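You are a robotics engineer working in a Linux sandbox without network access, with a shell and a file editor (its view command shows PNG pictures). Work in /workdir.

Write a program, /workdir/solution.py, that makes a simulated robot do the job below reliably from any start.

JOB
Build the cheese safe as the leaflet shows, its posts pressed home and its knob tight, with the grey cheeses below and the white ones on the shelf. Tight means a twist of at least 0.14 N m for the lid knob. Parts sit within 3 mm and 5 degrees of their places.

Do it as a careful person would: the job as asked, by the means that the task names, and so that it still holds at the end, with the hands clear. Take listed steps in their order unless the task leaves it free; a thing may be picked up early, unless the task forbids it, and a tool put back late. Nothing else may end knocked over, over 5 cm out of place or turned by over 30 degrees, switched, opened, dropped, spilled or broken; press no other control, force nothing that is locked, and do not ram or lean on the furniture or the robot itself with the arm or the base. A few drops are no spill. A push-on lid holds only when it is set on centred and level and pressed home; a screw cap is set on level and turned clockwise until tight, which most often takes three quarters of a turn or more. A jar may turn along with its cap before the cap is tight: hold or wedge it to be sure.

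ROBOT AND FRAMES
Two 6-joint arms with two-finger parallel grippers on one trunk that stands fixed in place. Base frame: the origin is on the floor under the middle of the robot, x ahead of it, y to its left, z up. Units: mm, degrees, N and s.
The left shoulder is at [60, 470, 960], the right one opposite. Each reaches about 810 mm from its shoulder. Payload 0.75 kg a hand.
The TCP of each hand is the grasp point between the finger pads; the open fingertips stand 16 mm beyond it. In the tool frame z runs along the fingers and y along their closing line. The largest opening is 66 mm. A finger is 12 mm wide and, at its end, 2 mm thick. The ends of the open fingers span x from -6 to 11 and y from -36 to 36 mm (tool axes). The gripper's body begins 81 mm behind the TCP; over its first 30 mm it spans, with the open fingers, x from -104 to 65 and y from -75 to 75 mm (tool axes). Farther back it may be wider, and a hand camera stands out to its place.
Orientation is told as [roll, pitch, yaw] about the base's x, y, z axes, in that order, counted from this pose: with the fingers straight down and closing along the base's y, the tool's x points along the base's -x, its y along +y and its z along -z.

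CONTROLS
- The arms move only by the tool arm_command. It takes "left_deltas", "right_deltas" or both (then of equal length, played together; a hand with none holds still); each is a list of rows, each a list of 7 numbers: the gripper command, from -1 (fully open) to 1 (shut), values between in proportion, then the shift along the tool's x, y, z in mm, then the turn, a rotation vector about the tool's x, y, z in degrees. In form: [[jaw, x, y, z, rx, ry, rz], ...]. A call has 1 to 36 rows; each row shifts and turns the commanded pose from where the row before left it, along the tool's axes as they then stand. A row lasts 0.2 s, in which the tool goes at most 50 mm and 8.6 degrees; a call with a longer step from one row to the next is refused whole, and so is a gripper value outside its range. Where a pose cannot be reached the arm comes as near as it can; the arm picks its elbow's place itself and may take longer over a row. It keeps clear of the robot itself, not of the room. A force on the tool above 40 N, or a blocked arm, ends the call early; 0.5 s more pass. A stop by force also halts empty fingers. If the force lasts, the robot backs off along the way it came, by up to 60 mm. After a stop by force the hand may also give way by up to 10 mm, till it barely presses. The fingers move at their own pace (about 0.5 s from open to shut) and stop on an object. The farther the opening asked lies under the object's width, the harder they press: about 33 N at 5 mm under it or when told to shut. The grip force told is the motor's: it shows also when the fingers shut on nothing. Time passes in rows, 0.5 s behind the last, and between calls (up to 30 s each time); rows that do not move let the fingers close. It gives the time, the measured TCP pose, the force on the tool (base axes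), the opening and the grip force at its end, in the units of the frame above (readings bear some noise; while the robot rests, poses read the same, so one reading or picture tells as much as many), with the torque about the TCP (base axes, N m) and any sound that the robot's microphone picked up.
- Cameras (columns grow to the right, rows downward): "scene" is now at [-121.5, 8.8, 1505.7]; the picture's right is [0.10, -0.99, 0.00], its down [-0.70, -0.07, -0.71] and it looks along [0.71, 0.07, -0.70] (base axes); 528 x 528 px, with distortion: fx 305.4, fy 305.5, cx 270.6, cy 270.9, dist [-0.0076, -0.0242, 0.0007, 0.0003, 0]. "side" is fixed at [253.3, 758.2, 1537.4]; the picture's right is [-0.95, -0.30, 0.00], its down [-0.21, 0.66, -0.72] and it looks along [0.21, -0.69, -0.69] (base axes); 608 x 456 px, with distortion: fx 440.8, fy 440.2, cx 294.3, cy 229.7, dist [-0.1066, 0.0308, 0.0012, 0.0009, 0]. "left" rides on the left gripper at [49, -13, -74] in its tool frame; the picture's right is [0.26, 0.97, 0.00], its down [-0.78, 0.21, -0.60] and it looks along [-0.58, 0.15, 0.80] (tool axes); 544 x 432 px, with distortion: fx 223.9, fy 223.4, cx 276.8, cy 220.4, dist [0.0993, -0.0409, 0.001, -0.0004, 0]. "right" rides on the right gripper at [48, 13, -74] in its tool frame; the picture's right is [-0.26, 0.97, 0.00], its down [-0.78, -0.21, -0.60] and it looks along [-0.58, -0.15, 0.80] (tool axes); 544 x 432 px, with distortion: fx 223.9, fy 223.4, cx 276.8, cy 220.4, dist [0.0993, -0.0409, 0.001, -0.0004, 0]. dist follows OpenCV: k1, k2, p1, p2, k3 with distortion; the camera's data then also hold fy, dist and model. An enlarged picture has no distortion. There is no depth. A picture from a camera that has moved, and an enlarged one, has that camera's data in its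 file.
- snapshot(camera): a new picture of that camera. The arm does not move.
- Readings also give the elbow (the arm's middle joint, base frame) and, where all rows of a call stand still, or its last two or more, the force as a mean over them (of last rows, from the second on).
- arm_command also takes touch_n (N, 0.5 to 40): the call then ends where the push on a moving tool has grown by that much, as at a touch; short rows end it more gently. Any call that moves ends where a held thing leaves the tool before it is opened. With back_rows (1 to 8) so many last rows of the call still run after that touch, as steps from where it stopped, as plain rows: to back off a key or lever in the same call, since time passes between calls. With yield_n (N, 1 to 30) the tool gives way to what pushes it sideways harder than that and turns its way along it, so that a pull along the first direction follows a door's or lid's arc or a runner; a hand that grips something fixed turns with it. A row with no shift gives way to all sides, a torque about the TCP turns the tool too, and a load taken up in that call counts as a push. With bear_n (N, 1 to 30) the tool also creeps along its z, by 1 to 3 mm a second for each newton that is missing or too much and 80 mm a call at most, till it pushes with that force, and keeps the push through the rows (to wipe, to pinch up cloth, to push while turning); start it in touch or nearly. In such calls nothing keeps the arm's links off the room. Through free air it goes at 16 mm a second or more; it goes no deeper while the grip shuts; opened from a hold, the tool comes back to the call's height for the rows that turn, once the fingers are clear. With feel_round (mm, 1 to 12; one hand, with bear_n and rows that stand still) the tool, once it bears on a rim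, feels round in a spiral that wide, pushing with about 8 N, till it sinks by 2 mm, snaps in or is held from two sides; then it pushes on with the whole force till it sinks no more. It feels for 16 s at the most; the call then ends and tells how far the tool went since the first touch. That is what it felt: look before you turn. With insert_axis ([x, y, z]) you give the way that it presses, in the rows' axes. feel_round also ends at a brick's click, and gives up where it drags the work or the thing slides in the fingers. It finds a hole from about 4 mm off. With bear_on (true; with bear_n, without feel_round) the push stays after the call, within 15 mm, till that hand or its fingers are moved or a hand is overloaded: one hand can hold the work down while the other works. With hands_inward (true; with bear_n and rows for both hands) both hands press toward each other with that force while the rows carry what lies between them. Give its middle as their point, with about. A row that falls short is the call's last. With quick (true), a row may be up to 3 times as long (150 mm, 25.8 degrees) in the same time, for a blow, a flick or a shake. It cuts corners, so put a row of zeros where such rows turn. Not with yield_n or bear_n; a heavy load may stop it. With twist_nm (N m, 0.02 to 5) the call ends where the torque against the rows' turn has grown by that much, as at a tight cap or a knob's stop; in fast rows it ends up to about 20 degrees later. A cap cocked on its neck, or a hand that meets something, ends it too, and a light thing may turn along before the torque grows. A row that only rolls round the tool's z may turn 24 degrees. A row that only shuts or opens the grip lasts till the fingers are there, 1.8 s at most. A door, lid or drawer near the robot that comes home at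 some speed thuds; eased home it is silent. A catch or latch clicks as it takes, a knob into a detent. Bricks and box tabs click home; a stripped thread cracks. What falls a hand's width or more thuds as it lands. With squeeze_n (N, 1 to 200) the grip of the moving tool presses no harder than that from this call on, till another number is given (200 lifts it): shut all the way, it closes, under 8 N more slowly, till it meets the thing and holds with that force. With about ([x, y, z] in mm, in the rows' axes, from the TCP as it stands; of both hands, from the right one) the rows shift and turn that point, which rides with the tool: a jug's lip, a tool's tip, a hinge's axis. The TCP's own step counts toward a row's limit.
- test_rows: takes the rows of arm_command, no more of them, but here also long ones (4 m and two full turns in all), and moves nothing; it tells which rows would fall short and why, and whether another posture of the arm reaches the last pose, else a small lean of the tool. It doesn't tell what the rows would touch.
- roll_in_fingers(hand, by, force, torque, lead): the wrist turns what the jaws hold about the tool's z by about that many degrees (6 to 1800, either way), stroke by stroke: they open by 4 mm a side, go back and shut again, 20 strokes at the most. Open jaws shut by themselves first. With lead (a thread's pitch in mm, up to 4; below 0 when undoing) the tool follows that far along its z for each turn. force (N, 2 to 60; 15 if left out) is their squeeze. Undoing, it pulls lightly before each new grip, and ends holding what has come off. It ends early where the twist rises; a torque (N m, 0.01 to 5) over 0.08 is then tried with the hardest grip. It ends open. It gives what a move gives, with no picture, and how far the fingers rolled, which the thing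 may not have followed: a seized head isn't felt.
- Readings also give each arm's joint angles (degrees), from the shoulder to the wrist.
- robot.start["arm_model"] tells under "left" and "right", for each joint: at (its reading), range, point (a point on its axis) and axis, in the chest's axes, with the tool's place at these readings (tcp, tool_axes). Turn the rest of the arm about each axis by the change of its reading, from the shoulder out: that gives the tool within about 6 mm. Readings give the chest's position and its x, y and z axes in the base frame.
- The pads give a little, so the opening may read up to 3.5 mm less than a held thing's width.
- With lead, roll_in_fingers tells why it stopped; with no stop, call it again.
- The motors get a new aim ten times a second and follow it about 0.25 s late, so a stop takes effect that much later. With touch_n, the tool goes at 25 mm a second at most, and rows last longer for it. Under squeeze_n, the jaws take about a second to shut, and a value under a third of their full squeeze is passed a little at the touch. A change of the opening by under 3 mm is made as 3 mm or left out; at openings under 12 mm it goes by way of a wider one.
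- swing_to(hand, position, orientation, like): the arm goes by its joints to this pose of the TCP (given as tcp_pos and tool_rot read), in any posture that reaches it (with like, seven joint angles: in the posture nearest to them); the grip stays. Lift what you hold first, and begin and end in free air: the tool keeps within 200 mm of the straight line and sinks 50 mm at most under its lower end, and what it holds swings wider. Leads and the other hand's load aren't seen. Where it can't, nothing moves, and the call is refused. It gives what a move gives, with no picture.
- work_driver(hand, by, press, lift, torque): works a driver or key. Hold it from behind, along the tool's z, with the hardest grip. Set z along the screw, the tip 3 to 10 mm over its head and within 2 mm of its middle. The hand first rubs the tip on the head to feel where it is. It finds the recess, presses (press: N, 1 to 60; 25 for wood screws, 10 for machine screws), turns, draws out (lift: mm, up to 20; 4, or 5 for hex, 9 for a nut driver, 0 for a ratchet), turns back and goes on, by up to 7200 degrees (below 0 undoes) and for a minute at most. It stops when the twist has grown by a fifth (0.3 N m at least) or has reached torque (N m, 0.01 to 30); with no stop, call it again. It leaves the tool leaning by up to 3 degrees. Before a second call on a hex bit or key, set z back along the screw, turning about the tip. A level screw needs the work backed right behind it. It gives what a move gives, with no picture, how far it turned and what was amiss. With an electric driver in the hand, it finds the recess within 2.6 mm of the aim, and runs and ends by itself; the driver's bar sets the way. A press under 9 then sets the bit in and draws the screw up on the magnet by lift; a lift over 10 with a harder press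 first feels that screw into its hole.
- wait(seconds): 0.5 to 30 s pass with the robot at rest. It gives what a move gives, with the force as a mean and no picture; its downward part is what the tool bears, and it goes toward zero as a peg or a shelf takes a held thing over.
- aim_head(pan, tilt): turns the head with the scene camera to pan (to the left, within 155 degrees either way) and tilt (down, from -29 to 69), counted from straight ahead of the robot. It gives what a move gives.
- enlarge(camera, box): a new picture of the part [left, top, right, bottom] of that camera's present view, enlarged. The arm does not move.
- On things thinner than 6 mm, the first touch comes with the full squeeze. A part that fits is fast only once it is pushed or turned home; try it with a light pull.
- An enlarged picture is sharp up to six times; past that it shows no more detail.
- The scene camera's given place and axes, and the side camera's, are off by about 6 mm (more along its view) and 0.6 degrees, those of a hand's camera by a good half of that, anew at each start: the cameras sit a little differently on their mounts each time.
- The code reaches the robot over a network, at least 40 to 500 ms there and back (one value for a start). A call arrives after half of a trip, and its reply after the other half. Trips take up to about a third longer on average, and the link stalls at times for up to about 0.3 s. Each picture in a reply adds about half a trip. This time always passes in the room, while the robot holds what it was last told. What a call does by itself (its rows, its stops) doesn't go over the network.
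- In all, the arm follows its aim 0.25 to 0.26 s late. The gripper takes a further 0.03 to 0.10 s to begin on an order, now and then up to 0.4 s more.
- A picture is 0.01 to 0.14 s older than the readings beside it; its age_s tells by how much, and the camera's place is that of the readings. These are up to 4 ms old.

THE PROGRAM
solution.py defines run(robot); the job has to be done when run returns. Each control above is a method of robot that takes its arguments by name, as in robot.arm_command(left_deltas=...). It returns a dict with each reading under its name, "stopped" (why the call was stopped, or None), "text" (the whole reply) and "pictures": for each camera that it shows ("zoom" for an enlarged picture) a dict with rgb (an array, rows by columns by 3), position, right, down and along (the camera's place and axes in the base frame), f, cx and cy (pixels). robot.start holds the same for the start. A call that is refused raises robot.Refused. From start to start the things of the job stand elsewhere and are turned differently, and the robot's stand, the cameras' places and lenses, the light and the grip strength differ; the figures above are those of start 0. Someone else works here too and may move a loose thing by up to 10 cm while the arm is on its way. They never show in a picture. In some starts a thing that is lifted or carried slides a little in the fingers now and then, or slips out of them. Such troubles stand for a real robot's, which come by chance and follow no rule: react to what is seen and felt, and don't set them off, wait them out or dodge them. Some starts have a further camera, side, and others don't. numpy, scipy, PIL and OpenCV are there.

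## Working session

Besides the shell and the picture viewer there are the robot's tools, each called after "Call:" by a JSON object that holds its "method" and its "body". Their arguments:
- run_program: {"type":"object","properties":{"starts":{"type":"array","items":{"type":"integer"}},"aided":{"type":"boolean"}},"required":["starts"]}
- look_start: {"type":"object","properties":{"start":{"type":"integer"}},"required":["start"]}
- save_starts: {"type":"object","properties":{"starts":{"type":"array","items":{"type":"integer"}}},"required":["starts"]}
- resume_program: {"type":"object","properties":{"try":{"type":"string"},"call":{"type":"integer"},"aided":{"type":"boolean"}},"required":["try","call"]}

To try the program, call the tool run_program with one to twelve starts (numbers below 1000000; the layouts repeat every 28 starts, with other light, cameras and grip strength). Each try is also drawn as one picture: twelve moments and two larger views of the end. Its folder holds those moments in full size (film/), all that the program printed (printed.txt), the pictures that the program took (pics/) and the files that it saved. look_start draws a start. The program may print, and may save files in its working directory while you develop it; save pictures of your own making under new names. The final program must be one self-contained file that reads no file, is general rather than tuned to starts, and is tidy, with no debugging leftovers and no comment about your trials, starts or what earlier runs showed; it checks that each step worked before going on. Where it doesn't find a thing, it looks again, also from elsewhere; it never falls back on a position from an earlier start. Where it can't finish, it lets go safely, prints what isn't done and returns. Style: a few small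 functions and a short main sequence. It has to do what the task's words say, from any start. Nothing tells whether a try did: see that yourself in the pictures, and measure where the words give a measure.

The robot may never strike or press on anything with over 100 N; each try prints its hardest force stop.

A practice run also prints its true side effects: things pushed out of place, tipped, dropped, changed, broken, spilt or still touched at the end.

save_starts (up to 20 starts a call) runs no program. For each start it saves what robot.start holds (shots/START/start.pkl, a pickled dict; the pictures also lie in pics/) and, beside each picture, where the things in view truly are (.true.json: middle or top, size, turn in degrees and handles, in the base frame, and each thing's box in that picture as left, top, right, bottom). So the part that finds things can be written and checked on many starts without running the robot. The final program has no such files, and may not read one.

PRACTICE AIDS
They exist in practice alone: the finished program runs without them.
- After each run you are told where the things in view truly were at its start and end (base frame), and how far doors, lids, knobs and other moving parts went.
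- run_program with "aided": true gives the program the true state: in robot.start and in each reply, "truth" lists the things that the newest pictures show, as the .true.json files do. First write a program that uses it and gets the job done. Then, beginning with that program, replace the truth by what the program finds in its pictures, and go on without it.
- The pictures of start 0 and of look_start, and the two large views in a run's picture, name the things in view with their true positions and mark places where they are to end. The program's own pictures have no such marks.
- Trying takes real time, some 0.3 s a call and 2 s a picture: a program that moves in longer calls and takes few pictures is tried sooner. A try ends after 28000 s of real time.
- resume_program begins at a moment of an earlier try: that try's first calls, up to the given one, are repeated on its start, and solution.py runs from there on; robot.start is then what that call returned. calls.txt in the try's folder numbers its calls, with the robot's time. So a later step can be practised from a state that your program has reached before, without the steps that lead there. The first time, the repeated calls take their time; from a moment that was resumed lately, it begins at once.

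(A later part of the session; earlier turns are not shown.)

```bash
cd /workdir; cat src/70_kinds.py src/80_skills.py src/90_main.py
```

```text
# ---------------------------------------------------------------- how each part is handled

HOVER, THREAD, TIGHT = 14, 3, .14


class Kind:
    """How a part is handled. Grips are (tool pose on the part, cost); turns are its symmetries.

    It comes free of its holder after a lift by out, and meets the rim of its place at the height rim. Where the
    reach demands it, it may be taken with skewed jaws, or be left to slide the last of the way down its grooves.
    """

    def __init__(self, grips, turns, width, opening, out, rim, play, squeeze=200, guide=0, skews=(0,), slides=(0,)):
        self.grips, self.turns = sorted(grips, key=lambda grip: grip[1]), turns
        self.width, self.opening, self.out, self.rim, self.squeeze = width, opening, out, rim, squeeze
        self.play, self.guide, self.skews, self.slides, self.release = np.array(play), guide, skews, slides, width + 10


def leaning(points, headings, tilts, rolls=(180, 0), depth=4):
    """Grips from these points, headings and tilts; those with the camera on top see more and are preferred."""
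    return [(grip_at(point, heading, tilt, roll, depth), cost + (roll == 0))
            for (point, cost), heading, tilt, roll in product(points, headings, tilts, rolls)]


def rail_grips(places, headings):
    return leaning([((0, y, HIGH - 9), abs(y) / 50) for y in places], headings, range(0, 81, 10), depth=7)


QUARTERS, ANY_TURN, IN_GROOVES = range(0, 360, 90), range(0, 360, 10), (.5, .7, 4, .5, .3, .3)
POST_FOOT = Kind(leaning([((0, 0, z), z / 30) for z in (25, 45, 65)], QUARTERS, range(30, 81, 10)), [0], 24, 44, 0, 0, STANDING)
ROUND = Kind(leaning([((0, 0, 19), 0)], [0], range(12, 70, 8), depth=3) + leaning([((0, 0, 18), 2)], [0], range(12, 70, 8), depth=7),
             ANY_TURN, 49, 64, 40, 0, STANDING * 2, squeeze=4.5)
KINDS = {
    'post': Kind(leaning([((0, 0, z), z / 200) for z in (60, 85, 110)], [0], range(30, 81, 10), [180]),
                 QUARTERS, 24, 44, 28, TENON, (.2, .2, 1, .2, .2, .5)),
    'grey cheese': ROUND, 'white cheese': ROUND,
    'end panel': Kind(rail_grips(range(-40, 41, 20), (90, -90)), [0], 6, 24, 32, POST_HIGH, IN_GROOVES,
                      guide=10, slides=(0, 10, 20)),
    'long panel': Kind(rail_grips(range(-75, 76, 25), [90]), (0, 180), 6, 26, 32, POST_HIGH, IN_GROOVES,
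                       guide=10, skews=(0, 5, -5, 8, -8, 12, -12), slides=(0, 10, 20, 30)),
    'shelf': Kind(leaning([((0, 0, 32), 0)], range(0, 180, 10), range(20, 71, 10), depth=6),
                  (0, 180), 18, 36, 25, POST_HIGH - LEDGE_HIGH, (1.5, 1.5, 2, 1, 1, 1)),
    'lid': Kind(leaning([((0, 0, 24), 0)], range(0, 180, 10), range(20, 61, 8), depth=11), (0, 180), 8, 26, 25, LID_UNDER, (2, 2, 2, 1, 1, 1)),
    'knob': Kind(leaning([((0, 0, 25), 0)], [0], range(20, 61, 8)), ANY_TURN, 34, 52, 30, STUD - THREAD, (1, 1, 2, 1, 1, 0), squeeze=22)}


class Plan:
    """Which arm takes a thing by which grip, and which of the equal poses of its place it goes to."""

    def __init__(self, bench, thing, place, kind=None, arms=None, most=np.inf):
        kind = self.kind = kind or KINDS[thing.name]
        self.thing, self.origin = thing, Body(thing.name, thing.shape, thing.local, thing.parent)
        self.cost, self.arm, self.final, self.rim, self.troubles = most, None, True, kind.rim, 0
        rooms = bench.room(thing, extra=[place]), bench.room()
        for (grip, cost), arm in product(kind.grips, arms or bench.arms):
            cost += 5 * sum(grip is other for other in bench.shunned)
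            more, last, end, way_out = self.ending(arm, rooms[0], place, grip, kind.slides, self.cost - cost)
            starts = [(pose(grip[:3, 3], about(2, skew) @ grip[:3, :3]), kind.out, abs(skew) / 3) for skew in kind.skews]
            rest, first, start, way_in = self.station(arm, rooms[1], thing, starts, kind.opening, self.cost - cost - more)
            if cost + more + rest < self.cost:
                self.cost, self.arm, self.chosen, self.entry, self.exit = cost + more + rest, arm, grip, way_in, way_out
                self.grip, self.pick, self.slide = spin(first) @ grip, spin(first) @ start, end[2, 3] - grip[2, 3]
                self.held, self.place = self.grip, Body(place.name, place.shape, place.local @ spin(last - first), place.parent)

    def station(self, arm, room, body, choices, opening, most):
        """The cheapest of these tool poses on the body, in any of its turns, and the free way to it."""
        best = np.inf, None, None, None
        for (grip, rise, extra), turn in product(choices, self.kind.turns if most > 0 else ()):
            tool = body.pose @ spin(turn) @ grip
            cost, free = station_cost(arm, room, tool, opening, rise, min(best[0], most) - extra)
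            if cost + extra < best[0]:
                best = cost + extra, turn, grip, inverse(tool) @ free
        return best

    def ending(self, arm, room, place, grip, slides, most):
        ends = [(lifted(grip, slide), self.rim + HOVER - slide, slide / 8) for slide in slides]
        return self.station(arm, room, place, ends, self.kind.release, most)

    def slid(self):
        return apart(self.held, inverse(self.thing.local)) > 13

    def adapt(self, bench):
        """Chooses anew how the thing goes to its place, as it now lies in the fingers."""
        grip, place = inverse(self.thing.local), self.place
        slides = range(0, 61, 10) if self.kind.guide and self.final else [0]
        _, turn, end, way_out = self.ending(self.arm, bench.room(self.thing, [place]), place, grip, slides, 80)
        if end is None:
            raise Trouble(f'the {place.name} has slid too far in the fingers')
        self.held, self.exit, self.slide, place.local = grip, way_out, end[2, 3] - grip[2, 3], place.local @ spin(turn)

    def turn_back(self):
        """From now on the thing is bound for where it came from."""
        self.place, self.held, self.exit = self.origin, self.grip, self.entry
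        self.final, self.rim, self.slide = False, self.kind.out - 12 if self.kind.rim else 0, 0

    def tool(self, rise=0, aside=(0, 0)):
        """The tool pose that holds the thing so far over its place."""
        return pose((*aside, rise)) @ self.place.pose @ inverse(self.thing.local)

    def height(self):
        return self.thing.at[2] - self.place.at[2]

    def astray(self):
        """How far the thing's corners lie aside from the line over its place."""
        corners = self.thing.shape.bounds * ((0, 0, 1) if self.kind.turns is ANY_TURN else 1)
        return np.linalg.norm((carry(self.thing.pose, corners) - carry(self.place.pose, corners))[:, :2], axis=1).max()

    def outline(self, rise):
        return around(self.thing.shape, lifted(self.place.pose, rise))


def around(shape, T):
    """Points around a thing at that pose."""
    return carry(T, shape.bounds + 20 * np.sign(shape.bounds - shape.middle))


def choose(bench, things, place):
    """The best plan for one of these things; where the way by a resting place is better, the plan to go there."""
    best = min((Plan(bench, thing, place, most=60) for thing in things), key=lambda plan: plan.cost)
    cost = best.cost - 4
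    for thing, spot in product(things, resting_places(bench, place) if cost > 4 else ()):
        first, home = Plan(bench, thing, spot, most=cost), (thing.local, thing.parent)
        thing.local, thing.parent = spot.local, spot.parent
        second = Plan(bench, thing, place, most=cost - first.cost)
        thing.local, thing.parent = home
        if first.arm and second.arm and thing.parent is not spot.parent:
            best, cost, first.final, first.rim = first, first.cost + second.cost, False, 0
    if best.arm is None:
        bench.miss(things[0], 'is out of reach')
    return best


def resting_places(bench, place):
    """Where one hand can leave a thing for the other."""
    if place.name == 'lid':
        return [Body('lid', place.shape, pose((-22, y, POST_HIGH)), bench.base) for y in (-35, 35)]
    if place.name in ('grey cheese', 'white cheese', 'knob'):
        return [Body(place.name, place.shape, pose((-4, y, TENON)), *bench.named('stand')) for y in (0, -60, 60)]
    return []

# ---------------------------------------------------------------- taking and leaving things

def grasp(bench, plan):
    arm, thing, kind = plan.arm, plan.thing, plan.kind
    arm.jaw = kind.opening
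    bench.travel(arm, thing.pose @ plan.pick @ plan.entry)
    bench.look(arm, [thing])
    arm.glide(thing.pose @ plan.pick @ between(plan.entry, np.eye(4), 2)[0])
    bench.look(arm, [thing])
    arm.settle(thing.pose @ plan.pick, within=1.3)
    bench.look(arm, [thing])
    arm.grip(0, squeeze_n=kind.guide or kind.squeeze)
    if not .9 * kind.width - 2.5 < arm.opening < 1.1 * kind.width + 2.5:
        bench.miss(thing)


def hoist(arm, rise):
    """Lifts the load straight up, and pulls harder where it sticks."""
    goal = lifted(arm.hand.pose, rise)
    for pull in (0, 4, 8, 12):
        arm.glide(goal, push=(0, 0, pull), free=False)
        if arm.hand.at[2] > goal[2, 3] - 6:
            return
    raise Trouble(f'the {arm.load.name} sticks')


def take(bench, plan):
    """Takes the thing out of its holder or its place. A panel is held lightly till then, so that it doesn't bind."""
    arm, thing, kind = plan.arm, plan.thing, plan.kind
    bench.park(arm.other)
    bench.shunned.append(plan.chosen)
    grasp(bench, plan)
    bench.shunned.pop()
    rise = max(kind.out, plan.rim + HOVER - plan.height() if plan.astray() < 15 else 0)
    arm.load, arm.heard, bench.plan = thing, '', plan
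    bench.hand_over(thing, arm.hand, (1.2, 1.2, 1.2, 1.5, 1.5, 1.5), inverse(plan.grip))
    hoist(arm, rise)
    if kind.guide:
        arm.grip(0, squeeze_n=kind.squeeze)
    bench.look(arm, [thing], around(thing.shape, thing.pose))


def line_up(bench, plan):
    """Brings the held thing just over the rim of its place, unless it has slid in the fingers."""
    arm, rise = plan.arm, plan.rim + 8
    for _ in range(5):
        bench.look(arm, [bench.base] * (plan.final and len(bench.mounted) < 5) + [plan.thing], plan.outline(rise))
        if plan.slid() or plan.height() < plan.rim + 8 and plan.astray() < 1.6:
            break
        rise = plan.rim + (4 if plan.astray() < 5 else 8)
        arm.settle(plan.tool(rise), plan.thing.local[:3, 3], upright=.3)


def sink(bench, plan, rise):
    """Lowers the held thing to that height; while it sticks, it circles under a light push. Tells whether it got there."""
    arm = plan.arm
    arm.glide(plan.tool(rise), gap=5, free=False)
    for radius in (0, 1, 1.8, 2.6, 3.5):
        if radius:
            circle = [plan.tool(plan.height(), aside) for aside in ring(radius, 0, count=12)[:, :2]]
            arm.follow(circle + [plan.tool(rise)], push=(0, 0, -2), free=False)
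        bench.belief.doubt(bench.base, WOBBLE * 3)
        bench.look(arm, [plan.thing], plan.outline(rise))
        if lean_of(plan.thing.pose) > 6:
            return False
        if plan.height() < max(rise, plan.slide) + (3.5 if plan.rim else 11):
            return True
    return False


def lower(bench, plan):
    """Leads the held thing past the rim and down to its seat; tells whether it got there."""
    for rise in plan.rim - np.array([7, 20, 50, 90]):
        if rise > plan.slide + 4:
            if not sink(bench, plan, rise):
                return False
            if plan.kind.guide:
                plan.arm.grip(0, squeeze_n=plan.kind.guide)
    for _ in range(3):
        seated = sink(bench, plan, plan.slide - 1)
        if not seated or plan.astray() < 1.6 or plan.kind.guide:
            break
    return seated


def put_in(bench, plan):
    arm, tries = plan.arm, 2
    while tries > 0:
        if plan.slid():
            plan.adapt(bench)
        bench.travel(arm, plan.tool(plan.rim + HOVER))
        bench.watch(arm, plan.outline(plan.rim), plan.tool(plan.slide))
        line_up(bench, plan)
        if plan.slid():
            tries -= .5
        elif lower(bench, plan):
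            return
        else:
            tries -= 1
            hoist(arm, plan.rim + HOVER - plan.height())
            arm.grip(0, squeeze_n=plan.kind.squeeze)
    raise Trouble(f'the {plan.thing.name} does not go in')


def press_home(plan):
    """Pushes the post down harder and harder till it snaps in; a fresh grip frees it where it binds."""
    arm = plan.arm
    for _ in range(3):
        with suppress(Trouble):
            for force in range(10, 41, 6):
                if 'snap' not in arm.heard:
                    arm.follow([plan.tool(-1)] * 3, push=(0, 0, -force), free=False)
        arm.follow([arm.hand.pose] * 2, free=False)
        if 'snap' in arm.heard:
            return
        arm.grip(plan.kind.release)
        arm.settle(plan.tool(1))
        arm.grip(0)
    raise Trouble('the post does not snap in')


def leave(bench, plan):
    """Lets go, draws back and looks how the thing sits."""
    arm, thing = plan.arm, plan.thing
    arm.load = bench.plan = None
    bench.hand_over(thing, plan.place.parent, plan.kind.play, plan.place.local)
    arm.grip(plan.kind.release)
    arm.glide(arm.hand.pose @ plan.exit, free=False)
    bench.belief.doubt(bench.base, WOBBLE * 3)
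    bench.look(arm, [thing], plan.outline(0))


def sits(thing, place, within):
    off = thing.centre - place.centre
    return np.linalg.norm(off[:2]) < within and abs(off[2]) < 3.2 and lean_of(thing.pose) < 4


def mount(bench, place):
    """Brings a part to its place, by way of a resting place if need be, and sets it anew if it sits badly."""
    for within in (2, 2, 2.2, 2.5, 2.8):
        spare = [thing for thing in bench.named(place.name) if thing not in bench.mounted.values()]
        begun = [thing for thing in spare if thing.parent is not bench.table]
        if not bench.plan and place.name != 'post' and begun and sits(begun[0], place, within):
            bench.mounted[place] = begun[0]
        if place in bench.mounted:
            return
        if not bench.plan:
            take(bench, choose(bench, begun or spare, place))
        plan = bench.plan
        put_in(bench, plan)
        if place.name == 'post' and plan.final:
            press_home(plan)
            bench.mounted[place] = plan.thing
        leave(bench, plan)
    raise Trouble(f'the {place.name} does not sit well')


def free_run(bench, arm, step, going):
    """How far the load goes up or down, step by step and within reach, while its gap to the other things is such."""
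    room, skin, rise = bench.room(arm.load), carry(arm.load.pose, np.vstack(list(arm.load.shape.skins()))), 0
    while going(room.gap(skin + (0, 0, rise))) and arm.chain.spare(lifted(arm.hand.pose, rise + step)) > 3:
        rise += step
    return rise


def withdraw(bench, arm):
    """Lifts a held thing clear of the others, or draws the open hand back from them."""
    room, tool = bench.room(), arm.hand.pose
    if arm.load:
        hoist(arm, free_run(bench, arm, 4, lambda gap: gap < 12))
    elif room.clearance(arm.chain, arm.joints, arm.opening) < 30:
        arm.grip(min(max(arm.jaw, arm.opening + 10), WIDEST))
        free = station_cost(arm, room, tool, arm.jaw, 0)[1]
        arm.glide(backed(tool, 50) if free is None else free, free=False)


def recover(bench):
    """Frees the hands, finds again what has moved or slipped, and puts back what can't be brought to its place."""
    plan, hints = bench.plan, []
    if plan:
        plan.troubles += 1
        plan.arm.grip(0, squeeze_n=plan.kind.squeeze)
        if plan.arm.opening < .55 * plan.kind.width:
            give_up(bench, plan)
        elif plan.troubles > 4:
            set_down(bench, plan)
        hints = [plan.origin.pose] + [lifted(plan.place.pose, rise) for rise in np.arange(0, plan.rim + 1, 14)]
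    for arm in bench.arms:
        withdraw(bench, arm)
    while bench.lost:
        bench.park(*bench.arms)
        relocate(bench, bench.lost[0], [bench.lost[0].pose] + hints * (plan is not None and plan.thing is bench.lost[0]))
        bench.lost.pop(0)
    if bench.plan and plan.troubles > 1:
        put_back(bench, plan)


def give_up(bench, plan):
    """The thing is no longer in the hand, and has to be found again."""
    plan.thing.put(plan.thing.pose, bench.table)
    plan.arm.load = bench.plan = None
    bench.lost.append(plan.thing)


def put_back(bench, plan):
    bench.shunned.append(plan.chosen)
    plan.turn_back()
    put_in(bench, plan)
    leave(bench, plan)


def set_down(bench, plan):
    """Lowers the held thing onto whatever is under it, and lets go."""
    arm = plan.arm
    with suppress(Trouble):
        arm.glide(lifted(arm.hand.pose, free_run(bench, arm, -2, lambda gap: gap > 2)), gap=5, free=False)
    give_up(bench, plan)
    arm.grip(plan.kind.release)


def persist(bench, step, *details, tries=10):
    """Does a step; when something goes wrong, sets things right and takes it up again."""
    bench.shunned = []
    for attempt in range(tries):
        try:
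            if attempt:
                recover(bench)
            return step(bench, *details)
        except Trouble:
            if attempt == tries - 1:
                raise


def draw_near(bench, goal):
    """Draws the base toward the robot by its two near posts, so that its far side comes within reach."""
    base = bench.base
    posts = sorted(sorted(bench.named('post'), key=lambda post: post.at[0])[:2], key=lambda post: -post.at[1])
    plans = [Plan(bench, post, Body('post', post.shape, pose(goal - base.at) @ post.pose), POST_FOOT, [arm])
             for arm, post in zip(bench.arms, posts)]
    if not all(plan.arm for plan in plans):
        raise Trouble('the near posts are out of reach')
    for plan in plans:
        grasp(bench, plan)
    for _ in range(3):
        shift, before = (goal - base.at) * (1, 1, 0), [arm.hand.pose for arm in bench.arms]
        if np.linalg.norm(shift) < 4:
            break
        drive({arm: arm.commands(between(T, pose(shift) @ T, 8), 2.5 * unit(shift)) for arm, T in zip(bench.arms, before)})
        went = np.mean([arm.hand.at - T[:3, 3] for arm, T in zip(bench.arms, before)], axis=0)
        base.put(pose(went * (1, 1, 0)) @ base.pose, bench.table)
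        bench.belief.doubt(base, STANDING * 2)
        bench.match([bench.view(carry(base.pose, base.shape.bounds * 1.3))], [base] + bench.named('post'))
    for plan in plans:
        plan.arm.grip(POST_FOOT.opening)
    for plan in plans:
        plan.arm.glide(plan.arm.hand.pose @ plan.exit, free=False)
        bench.look(plan.arm)


def knob_grip(at, heading, tilt):
    return grip_at(at + (0, 0, 25), heading, tilt, 0)


def longest_stroke(bench, knob):
    """The arm, its tilt, and its first and last heading for the longest clockwise stroke about the knob."""
    room, best = bench.room(knob), (0,)
    for arm, tilt in product(bench.arms, (44, 50, 56)):
        first = 150
        for heading in range(150, -151, -5):
            q, cost = strain(arm.chain, knob_grip(knob.at, heading, tilt))
            if cost > .4 or room.clearance(arm.chain, q, WIDEST) < 10:
                first = heading - 5
            elif first - heading > best[0]:
                best = first - heading, arm, tilt, (first + heading) / 2
    if best[0] < 30:
        raise Trouble('the knob is out of reach')
    span, arm, tilt, middle = best
    return arm, tilt, middle + min(span, 100) / 2, middle - min(span, 100) / 2


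def is_tight(twists):
    """The readings hold some 0.05 N m of the joints' friction, so the last ones have to lie well over the mark."""
    return any(min(twists[-count:]) > TIGHT + margin for count, margin in ((2, .12), (4, .07), (8, .04)))


def tighten(bench):
    """Turns the knob stroke by stroke till it is tight, and keeps the lid in the middle as it goes."""
    (knob,), (lid,), kind = bench.named('knob'), bench.named('lid'), KINDS['knob']
    arm, tilt, first, last = longest_stroke(bench, knob)
    twists = [0]

    def look():
        bench.belief.doubt(lid, (1, 1, 0, 0, 0, .6))
        bench.belief.doubt(knob, (0, 0, .2, 0, 0, 0))
        bench.belief.doubt(bench.base, WOBBLE * 4)
        bench.look(arm, [knob, lid], carry(lid.pose, lid.shape.bounds * (1, 1, 6) - (0, 0, 100)))

    bench.park(arm.other)
    arm.jaw = kind.opening
    bench.travel(arm, backed(knob_grip(knob.at, first, tilt), 40))
    for _ in range(int(2000 / (first - last))):
        look()
        arm.settle(knob_grip(knob.at, first, tilt), within=1.2)
        arm.grip(0, squeeze_n=kind.squeeze)
        heading, middle = first, np.r_[bench.base.at[:2], knob.at[2]]
        while heading > last and not is_tight(twists):
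            heading = max(heading - (10 if max(twists[-3:]) < .11 else 2.5), last)
            arm.glide(knob_grip(middle, heading, tilt), push=(0, 0, -2), free=False)
            twists.append(arm.twist)
        if is_tight(twists):
            break
        arm.grip(kind.opening)
        arm.follow([knob_grip(knob.at, heading, tilt) for heading in np.linspace(last, first, 10)])
    for _ in range(3):
        look()
        aside = (bench.base.at - lid.at) * (1, 1, 0)
        if np.linalg.norm(aside) < 1.5:
            break
        arm.glide(pose(aside) @ arm.hand.pose, push=1.5 * unit(aside), free=False)
    arm.grip(kind.opening)
    arm.glide(backed(arm.hand.pose, 50))
    if not is_tight(twists):
        raise Trouble('the knob does not get tight')


# ---------------------------------------------------------------- the job

def get_ready(bench):
    """Takes the hands out of the head's view, finds the kit, and learns where the hands truly are."""
    below = Room([Body('table', SHAPES['table'], pose((0, 0, min(arm.hand.at[2] for arm in bench.arms) - 70)))])
    for arm in bench.arms:
        arm.sync()
        arm.follow(route(arm, below, PARK, least=-1))
    survey(bench)
    for arm in bench.arms:
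        bench.calibrate(arm)


def steps(bench):
    """The leaflet's steps in their order: what is done, by which function, and with what."""
    def part(name, local, parent):
        return name, mount, Body(name, SHAPES[name], local, parent)

    yield 'finding the kit', get_ready
    base, (shelf,), (lid,) = bench.base, bench.named('shelf'), bench.named('lid')
    yield from (part('post', pose(corner), base) for corner in CORNERS)
    yield 'drawing the base near', draw_near, base.at - (41, 0, 0)
    yield from (part('grey cheese', pose((0, y, 0)), base) for y in (-DISC_Y, DISC_Y))
    yield from (part('end panel', spin(90 * side, (0, POST_Y * side, 0)), base) for side in (1, -1))
    yield part('shelf', spin(90, (0, 0, LEDGE_HIGH)), base)
    yield from (part('white cheese', pose((y * np.sign(shelf.local[1, 0]), 0, SHELF_THICK)), shelf) for y in (-DISC_Y, DISC_Y))
    yield from (part('long panel', pose((x, 0, 0)), base) for x in (POST_X, -POST_X))
    yield part('lid', pose((0, 0, POST_HIGH - LID_UNDER)), base)
    yield part('knob', pose((0, 0, LID_TOP + THREAD)), lid)
    yield 'tightening the knob', tighten


def clear_hands(bench):
    """Puts back or sets down what is still held, and takes both hands away."""
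    for let_go in (put_back, set_down):
        if bench.plan:
            with suppress(Trouble):
                let_go(bench, bench.plan)
    for arm in bench.arms:
        with suppress(Trouble):
            withdraw(bench, arm)
            bench.park(arm)


def run(robot):
    bench = Bench(robot)
    for what, step, *details in steps(bench):
        try:
            persist(bench, step, *details)
        except Trouble as trouble:
            print(f'Not done: {what} and all that follows ({trouble}).')
            break
    clear_hands(bench)
```

```bash
cd /workdir; cat dev/sim.py; cat dev/exp.py; cat mk.sh; cat dev/ed.py; cat dev/lg.sh
```

```text
# kinematic dry run of the whole job: python3 dev/sim.py layouts...
exec(open('/workdir/dev/ck.py').read())
import traceback
STAT={}
def note(k,v): STAT[k]=min(STAT.get(k,1e9),v)
def drive(commands,**how):
    for arm,goals in commands.items():
        room=B.room(arm.load,arm.other.parts)
        for T in goals:
            note('spare',arm.chain.spare(T)); arm.stand_at(T); arm.command=T
            note('lim',min((arm.q-LIMITS[:,0]).min(),(LIMITS[:,1]-arm.q).min()))
            if TRAVEL[0]:
                note('hand',room.clearance(arm.chain,arm.q,max(arm.jaw,arm.opening)))
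                if arm.load: note('load',min(room.gap(carry(arm.load.pose,p)) for p in arm.load.shape.skins()))
        arm.heard+='snap'
        if arm.jaw>0: arm.opening=arm.jaw
        elif not arm.load: arm.opening=WIDTH[0]
        arm.twist=.3 if STAT.get('n',0)>30 else 0; STAT['n']=STAT.get('n',0)+1
TRAVEL=[0];WIDTH=[0]
Arm.lag=lambda s,q,w:0*q
Arm.sync=lambda s,*a,**k:None
Bench.look=lambda *a,**k:None
Bench.match=lambda s,v,seen,*a,**k:seen
Bench.view=lambda *a,**k:None
_t=Bench.travel
def travel(s,*a):
    TRAVEL[0]=1
    try: _t(s,*a)
    finally: TRAVEL[0]=0
Bench.travel=travel
_g=grasp
def grasp(b,p):
    WIDTH[0]=p.kind.width-1; OUT.append('%s%s%s/%.0f'%(p.arm.name[0],'' if p.final else '>',('g%.0f'%p.grip[1,3] if 'panel' in p.thing.name else ''),p.cost)); PL.append(p); _g(b,p)
def trouble_init(s,*a):
    Exception.__init__(s,*a); OUT.append('!'+a[0][-14:]+'@'+'<'.join(f.name for f in traceback.extract_stack()[-3:-6:-1]))
Trouble.__init__=trouble_init
def relocate(b,t,h): OUT.append("reloc")
_w=Bench.watch
def watch(s,arm,*a):
    _w(s,arm,*a)
    if s.watcher is None: OUT.append('nowatch')
Bench.watch=watch
def dry(st,first=1,last=99,jig=0):
    global B,OUT,PL
    B=fake(st); OUT=[];PL=[]; t=time.time(); r=np.random.default_rng(st)
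    off=pose(r.normal(size=3)*jig*(1,1,.5))
    B.table.local=off@B.table.local
    for a in B.arms: a.command=a.hand.pose; a.twist=0
    for k,(what,step,*d) in enumerate(steps(B)):
        if k==0 or k>last: continue
        if k<first:
            if step is mount:
                th=[x for x in B.named(d[0].name) if x not in B.mounted][0]; th.local,th.parent=d[0].local,d[0].parent; B.mounted[d[0]]=th
            else: B.base.put(pose(d[0]-B.base.at)@B.base.pose,B.table)
            continue
        STAT.clear(); OUT.append('| %d'%k)
        try: persist(B,step,*d,tries=3)
        except Trouble: OUT.append('GAVEUP'); break
        OUT+=['%s=%.0f'%(n,STAT[n]) for n,lim in (('spare',10),('lim',4),('hand',5),('load',5)) if STAT.get(n,99)<lim]
    print(st,"y0",round(B.base.at[1]),off[:3,3].round(),' '.join(OUT),'%.0fs'%(time.time()-t),flush=True)
if __name__=='__main__':
    first,last,jig=map(int,sys.argv[1].split(','))
    for st in sys.argv[2:]: dry(int(st),first,last,jig)
RESUME, STOP = None, 99
def run(robot):
    bench = begin(robot, RESUME and '/workdir/runs/%s/ck/%s.pkl' % RESUME)
    try:
        for k, (what, step, *details) in enumerate(steps(bench)):
            if RESUME and k <= RESUME[1]: continue
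            log('STEP', k, what)
            try:
                persist(bench, step, *details)
            except Trouble as trouble:
                print(f'Not done: {what} ({trouble})'[:90]); log('GAVE UP', what)
                break
            report(bench); save(bench, k)
            if k == STOP: break
        clear_hands(bench); bench.panorama(); truth(*NAMES.values()); log('END', len(TROUBLES), 'troubles')
    except Exception as e:
        log('CRASH', traceback.format_exc()); print(repr(e)[:80])
#!/bin/bash
# mk.sh [appendix files]: builds solution.py
cd /workdir; cat src/*.py "$@" > solution.py; python3 -c "exec(open('solution.py').read())"
def sub(f,a,b,c=1):
    f='/workdir/'+f; s=open(f).read(); assert a in s,(f,a); open(f,'w').write(s.replace(a,b) if c==0 else s.replace(a,b,c))
def span(f,a,b,new):
    f='/workdir/'+f; s=open(f).read(); i=s.index(a); j=s.index(b,i+1) if b else len(s); open(f,'w').write(s[:i]+new+s[j:])
#!/bin/bash
# lg.sh run from to [grep -v pattern]
awk -v a=$2 -v b=$3 '$1>=a && $1<=b' /workdir/runs/$1/log.txt | sed -e 's/\[ */[/g; s/ *\]/]/g; s/  */ /g; s/np.float64//g' | cut -d' ' -f2,4- | egrep -v "${4:-XXXX}" | cut -c1-${W:-200}
```

```bash
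cd /workdir; cat dev/debug.py; cat dev/ck.py; cat dev/lp.py; cat dev/sum.py
```

```text
# ================================================================ dev only
import pickle, time, os, warnings, traceback
warnings.filterwarnings('ignore')
np.set_printoptions(precision=2, suppress=True, linewidth=220)
LOG = []
NAMES = {'cheese safe base':'base','corner post':'post','end panel':'end panel','long panel':'long panel','slatted shelf':'shelf','grey goat cheese':'grey cheese','white goat cheese':'white cheese','cheese safe lid':'lid','lid knob':'knob'}
class Spy:
    Refused = None
    def __init__(s, robot):
        s.r, s.start, s.n, s.truth, s.last, s.Refused, s.pics = robot, robot.start, 0, robot.start.get('truth'), robot.start, robot.Refused, 0
    def __getattr__(s, k):
        if k.startswith('__') or k == 'r': raise AttributeError(k)
        def call(**a):
            s.n += 1
            r = getattr(s.r, k)(**a)
            if r.get('truth'): s.truth = r['truth']
            if 'clock' in r: s.last = r
            if k == 'enlarge': s.pics += 1
            extra = [l for l in r['text'].split('\n') if k != 'enlarge' and not l.startswith(('clock', 'left_', 'right_', 'chest', 'head pan', 'truth', 'left joints', 'right joints', 'taken'))]
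            if extra or r.get('stopped'): log('TEXT', k, r.get('stopped'), [e[:200] for e in extra], repr(r.get('heard')))
            return r
        return call
    def __getstate__(s): return dict(n=s.n, truth=s.truth, last={k: v for k, v in s.last.items() if k != 'pictures'}, pics=s.pics)
SPY = None
def log(*a):
    with open('log.txt', 'a') as f: print('%4d %6.1f' % (SPY.n, SPY.last['clock']) if SPY else '', *a, file=f)
def overlay(fit, view):
    s = 2
    im = cv2.resize(view.rgb[..., ::-1].copy(), None, fx=s, fy=s, interpolation=cv2.INTER_CUBIC) if getattr(view, 'im', None) is None else view.im
    for m, h in fit.met.items():
        if m.view is view:
            for p, ok in zip(view.project(carry(m.body.pose, m.own))[0], h):
                cv2.circle(im, tuple(int(x) for x in np.clip((p + .5) * s - .5, -999, 9999) * 16), 20, (255, 0, 0) if ok else (0, 0, 255), -1, cv2.LINE_AA, 4)
    view.im = im
    os.makedirs('ov', exist_ok=True)
    cv2.imwrite('ov/%04d.jpg' % view.n, im, [1, 80])
_view = View.__init__
def view_init(s, *a): _view(s, *a); s.n = SPY.n if SPY else 0
View.__init__ = view_init
_polish = Fit.polish
def polish(s, *a, **k):
    _polish(s, *a, **k)
    if len(s.free) == 1 and s.free[0].parent is None and s.free[0].shape: return s
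    per = ' '.join('%s:%d/%.2f' % (b.name[:5], *s.count(b)) for b in s.seen if s.count(b)[0])
    sh = s.shift.reshape(-1, 6)
    big = ' '.join('%s(%.1f,%.1f)' % (b.name[:5], np.linalg.norm(x[:3]), np.linalg.norm(x[3:])) for b, x in zip(s.free, sh) if np.abs(x * (1, 1, 1, 2, 2, 2)).max() > .5)
    log('  fit', [v.name[0] + '%d' % v.f for v in s.views], per, '|', big, '| chi %.0f' % (s.shift @ np.linalg.solve(s.prior, s.shift) if len(sh) else 0))
    for v in s.views: overlay(s, v)
    return s
Fit.polish = polish
def force(s): return np.array(SPY.last[s.name + '_ft_force'])
_follow = Arm.follow
MOVES = []
def follow(s, path, *a, **k):
    q0, c0, t0, tr = s.q.copy(), s.chain.joints(s.command, s.q), SPY.last['clock'], s.trim.copy()
    _follow(s, path, *a, **k)
    MOVES.append(dict(n=SPY.n, side=s.name, q0=q0, c0=c0, q1=s.q.copy(), c1=s.chain.joints(s.command, s.q), way=s.way, moved=s.moved, trim=tr, k=k, a=a, len=len(path), F=force(s), dt=SPY.last['clock'] - t0,
        want=s.chain.joints(path[-1] @ inverse(s.hand.local), s.q) - s.offsets, load=s.load and s.load.name))
    h = s.hand.pose
    log('  move', s.name[0], len(path), 'at', h[:3, 3].round(1), 'err', h[:3, 3] - path[-1][:3, 3], step_of(h @ inverse(path[-1]))[3:], 'F', force(s), 'op', s.opening, a or '', k or '')
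Arm.follow = follow
_sync = Arm.sync
def sync(s, command=None):
    h = s.hand.pose; _sync(s, command); log('  sync', s.name[0], 'told' if command is not None else 'rest', 'jump', step_of(inverse(h) @ s.hand.pose))
Arm.sync = sync
def true_pose(t):
    c, n = t['centre'], NAMES.get(t['name']); z0, z1 = t['foot_top_z']
    return n, {'base': spin(t['yaw'] + 90, (*c[:2], z1)), 'post': spin(t['yaw'], (*c[:2], z1 - 130)), 'end panel': pose((c[0] + 6.7, c[1], z0), (0, -1.9, 0)), 'long panel': spin(t['yaw'] + 90, (*c[:2], z0)),
            'shelf': spin(t['yaw'], (*c[:2], z0)), 'lid': spin(t['yaw'] + 90, (*c[:2], z0))}.get(n, spin(0, (*c[:2], z0)))
def report(bench, tag=''):
    log('STATE', tag, 'offs', *[a.offsets for a in bench.arms], 'cam', *[step_of(inverse(a.mount) @ a.camera.local) for a in bench.arms], 'eye', step_of(bench.eye.local), 'table', bench.table.at[2].round(1))
def register():
    import sys, types
    m = sys.modules['sol'] = types.ModuleType('sol')
    for k, v in list(globals().items()):
        if isinstance(v, type) and v.__module__ in (__name__, 'sol', 'builtins') and k[0].isupper(): v.__module__ = 'sol'; setattr(m, k, v)
def save(bench, tag):
    os.makedirs('ck', exist_ok=True); pickle.dump(bench, open('ck/%s.pkl' % tag, 'wb')); log('CHECKPOINT', tag, 'call', SPY.n)
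def begin(robot, ck=None):
    global SPY
    SPY = Spy(robot); register()
    if ck is None: return Bench(SPY)
    bench = pickle.load(open(ck, 'rb'))
    SPY.n = bench.robot.__dict__['n']; bench.robot = SPY
    for a in bench.arms: a.robot = SPY
    for a in bench.arms: a.read(robot.start if 'left_joint angles' in robot.start else SPY.wait(seconds=.5))
    for t in bench.things: t.shape = SHAPES[t.name]
    if isinstance(bench.mounted, list): bench.mounted, bench.misses = dict(enumerate(bench.mounted)), []
    bench.arms[0].other, bench.arms[1].other = bench.arms[::-1]
    return bench
_match = Bench.match
def match(s, views, seen, *a):
    out = _match(s, views, seen, *a)
    os.makedirs('views', exist_ok=True)
    for v in views:
        bodies = s.things + [p for a in s.arms for p in (a.hand, *a.fingers)]
        pickle.dump(dict(name=v.name, rgb=cv2.imencode('.jpg', v.rgb[..., ::-1], [1, 97])[1], f=v.f, cx=v.axis[0], cy=v.axis[1], T=v.pose, bodies=[(b.name, b.pose, b.parent.name) for b in bodies], truth=SPY.truth), open('views/%04d.pkl' % v.n, 'wb'))
    return out
Bench.match = match
def truth(*names): log('TRUTH', [(NAMES[t['name']], *t['centre'], t['tilt'], t['yaw']) for t in SPY.truth or [] if NAMES.get(t['name']) in names])
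def finish():
    pickle.dump(MOVES, open('moves.pkl', 'wb'))
def traced(name, after=None):
    fn = globals()[name]
    def wrapper(*a, **k):
        log('>', name); t = time.time()
        out = fn(*a, **k)
        if after: after(out, *a)
        return out
    globals()[name] = wrapper
def rel(plan): return step_of(inverse(plan.place.pose) @ plan.thing.pose)
def told(p, *a):
    T, U = p.thing.pose @ p.pick, p.place.pose @ p.grip
    log('PLAN', p.thing.name, p.arm.name, 'final' if p.final else 'RELAY', 'cost %.1f' % p.cost, 'grip', p.grip[:3, 3], 'tilt %.0f' % (180 - lean_of(T)), 'roll', 180 * int(T[2, 0] > 0), 'head', *['%.0f' % np.degrees(np.arctan2(X[1, 2], X[0, 2])) for X in (T, U)], 'spare', *['%.0f' % p.arm.chain.spare(X) for X in (T, U)], 'slide %.0f' % p.slide)
traced('choose', told)
for _n in ('line_up', 'sink'): traced(_n, lambda out, *a: (log('REL', out, a[2:], rel(a[1])), near_truth(a[1])))
def near_truth(plan):
    c = carry(plan.thing.pose, plan.thing.shape.bounds.mean(0)); ts = [t for t in SPY.truth or [] if NAMES.get(t['name']) == plan.thing.name]; tb = [t for t in SPY.truth or [] if NAMES.get(t['name']) == 'base']
    if ts and tb:
        t = min(ts, key=lambda t: np.linalg.norm(t['centre'] - c)); B = plan.place.line()[-2].pose
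        log('   TRUE in base', carry(inverse(true_pose(tb[0])[1]), t['centre']).round(1), 'tilt', t['tilt'], 'yaw', wrap(t['yaw'] - tb[0]['yaw'], 90), '| believed', carry(inverse(B), c).round(1), '| base', tb[0]['centre'], tb[0]['yaw'], B[:3, 3].round(1))
traced('leave', lambda out, bench, plan: (log('LEFT', plan.thing.name, rel(plan), 'sits', sits(plan.thing, plan.place, 2)), near_truth(plan)))
for _n in ('grasp', 'press_home', 'put_in', 'withdraw', 'put_back'): traced(_n)
traced('find', lambda T, bench, view, name, *a: log('FOUND', name, None if T is None else (T[:3, 3].round(), round(yaw_of(T)), round(lean_of(T))), [t['centre'] for t in SPY.truth or [] if NAMES.get(t['name']) == name]))
_panorama = Bench.panorama
def panorama(bench):
    v = _panorama(bench); os.makedirs('pano', exist_ok=True)
    if SPY.truth: SPY.snapshot(camera='scene')
    pickle.dump(dict(name='scene', rgb=cv2.imencode('.png', v.rgb[..., ::-1])[1], f=v.f, cx=v.axis[0], cy=v.axis[1], T=v.pose, truth=SPY.truth, bodies=[(b.name, b.pose, b.parent.name) for b in bench.things]), open('pano/%04d.pkl' % v.n, 'wb'))
    return v
Bench.panorama = panorama
def trouble_init(s, *a):
    Exception.__init__(s, *a); log('TROUBLE', *a, '@', '<'.join(f.name for f in traceback.extract_stack()[-2:-9:-1] if f.name not in ('wrapper', 'follow', 'run', 'persist', '<module>'))); TROUBLES.append(1)
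TROUBLES = []
Trouble.__init__ = trouble_init
_tight = is_tight
def is_tight(twists):
    if len(twists) != is_tight.n: is_tight.n = len(twists); log('TWIST', twists[-1])
    return _tight(twists)
is_tight.n = 0
# loads a checkpoint offline: b = ck('017_start6','grey0')
exec(open('/workdir/dev/plans.py').read().split("if __name__")[0])
import types
class Spy:
    pass
def log(*a): pass
def ck(run,tag):
    m=sys.modules['sol']=types.ModuleType('sol')
    for k,v in list(globals().items()):
        if isinstance(v,type): setattr(m,k,v)
    b=pickle.load(open(f'/workdir/runs/{run}/ck/{tag}.pkl','rb')); b.arms[0].other,b.arms[1].other=b.arms[::-1]
    return b
def loadview(run,n):
    d=pickle.load(open(f'/workdir/runs/{run}/views/{n:04d}.pkl','rb'))
    d['rgb']=cv2.imdecode(d['rgb'],1)[...,::-1].copy()
    v=View(d,Camera(d['name'],d,d['T'],None)); sh={**SHAPES,'hand':GRIPPER}
    return v,[Body(nm,sh[nm],T) for nm,T,p in d['bodies'] if nm in sh],[p for nm,T,p in d['bodies'] if nm in sh]
import re,sys,glob
for f in sorted(glob.glob(f'/workdir/runs/{sys.argv[1]}_start*/log.txt')):
    L=open(f).read().split('\n'); on=False; out=''
    for l in L:
        l=re.sub(' +',' ',l)
        if 'PLAN' in l or 'STEP' in l:
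            if on: print(out)
            on='PLAN '+sys.argv[2] in l; stage=0
            if on:
                m=re.search(r'(left|right) (\w+) cost \S+ grip \[(.*?)\] tilt (\d+) roll (\d+) head (\S+) (\S+) .*slide (\d+)',l)
                out='%s %s %s%s g%.0f t%s r%s h%s s%s:'%(f.split('_start')[1][:-8],l.split()[0],m[1][0],'>'*(m[2]!='final'),float(m[3].split()[1]),m[4],m[5],m[6],m[8])
        elif on:
            if '> put_in' in l: stage=1; out+=' PUT'
            if stage==0 and "'push'" in l and 'move' in l:
                e=re.search(r'err \[(.*?)\]',l)[1].split(); out+=' z%.0f/op%s'%(float(e[2]),re.search(r'op (\S+)',l)[1])
            if stage==0 and ' fit' in l and "', '" in l:
                m=re.search(r'\| \w+ ?\w? ?\((\S+),(\S+)\)',l); out+=' [%s %s]'%(re.search(r':\d+/(\S+)',l)[1],m[2] if m else 0)
            if 'REL' in l and 'RELAY' not in l:
                v=[float(x) for x in re.search(r'\[(.*)\]',l)[1].split()]; out+=' %s(%.1f,%.1f,%.0f;%.1f)'%(l.split()[3][0],*v[:3],v[3])
            if 'TROUBLE' in l: out+=' !'+l.split('TROUBLE')[1].split('@')[0][-16:]
            if 'LEFT' in l: out+=' LEFT '+l.split()[-1]
    if on: print(out)
import re,sys,glob
for f in sorted(glob.glob(f'/workdir/runs/{sys.argv[1]}*/log.txt')):
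    L=[l.split(None,2) for l in open(f) if l[:4].strip().isdigit() or l[:5].strip().isdigit()]
    out=[];last=None;step=None;n0=0;tr=0;fin=''
    for i,(n,t,l) in enumerate(L):
        if l.startswith(('STEP','END')):
            if step is not None: out.append(f'{step}:{int(n)-n0}'+'!'*min(tr,3)+fin)
            step,n0,tr,fin=l.split()[1],int(n),0,''
        if l.startswith('TROUBLE'): tr+=1
        m=re.search(r'\| base \[(\S+), (\S+), \S+\] (\S+)',l)
        if m:
            b=[float(x) for x in m.groups()]
            if last and (abs(b[0]-last[0])+abs(b[1]-last[1])>4 or abs(b[2]-last[2])>1.5): fin+='<%d:%d,%d,%d>'%(int(n),b[0]-last[0],b[1]-last[1],b[2]-last[2]) if step!='6' else ''
            last=b
    print(f.split('/')[-2][9:],' '.join(out))
```

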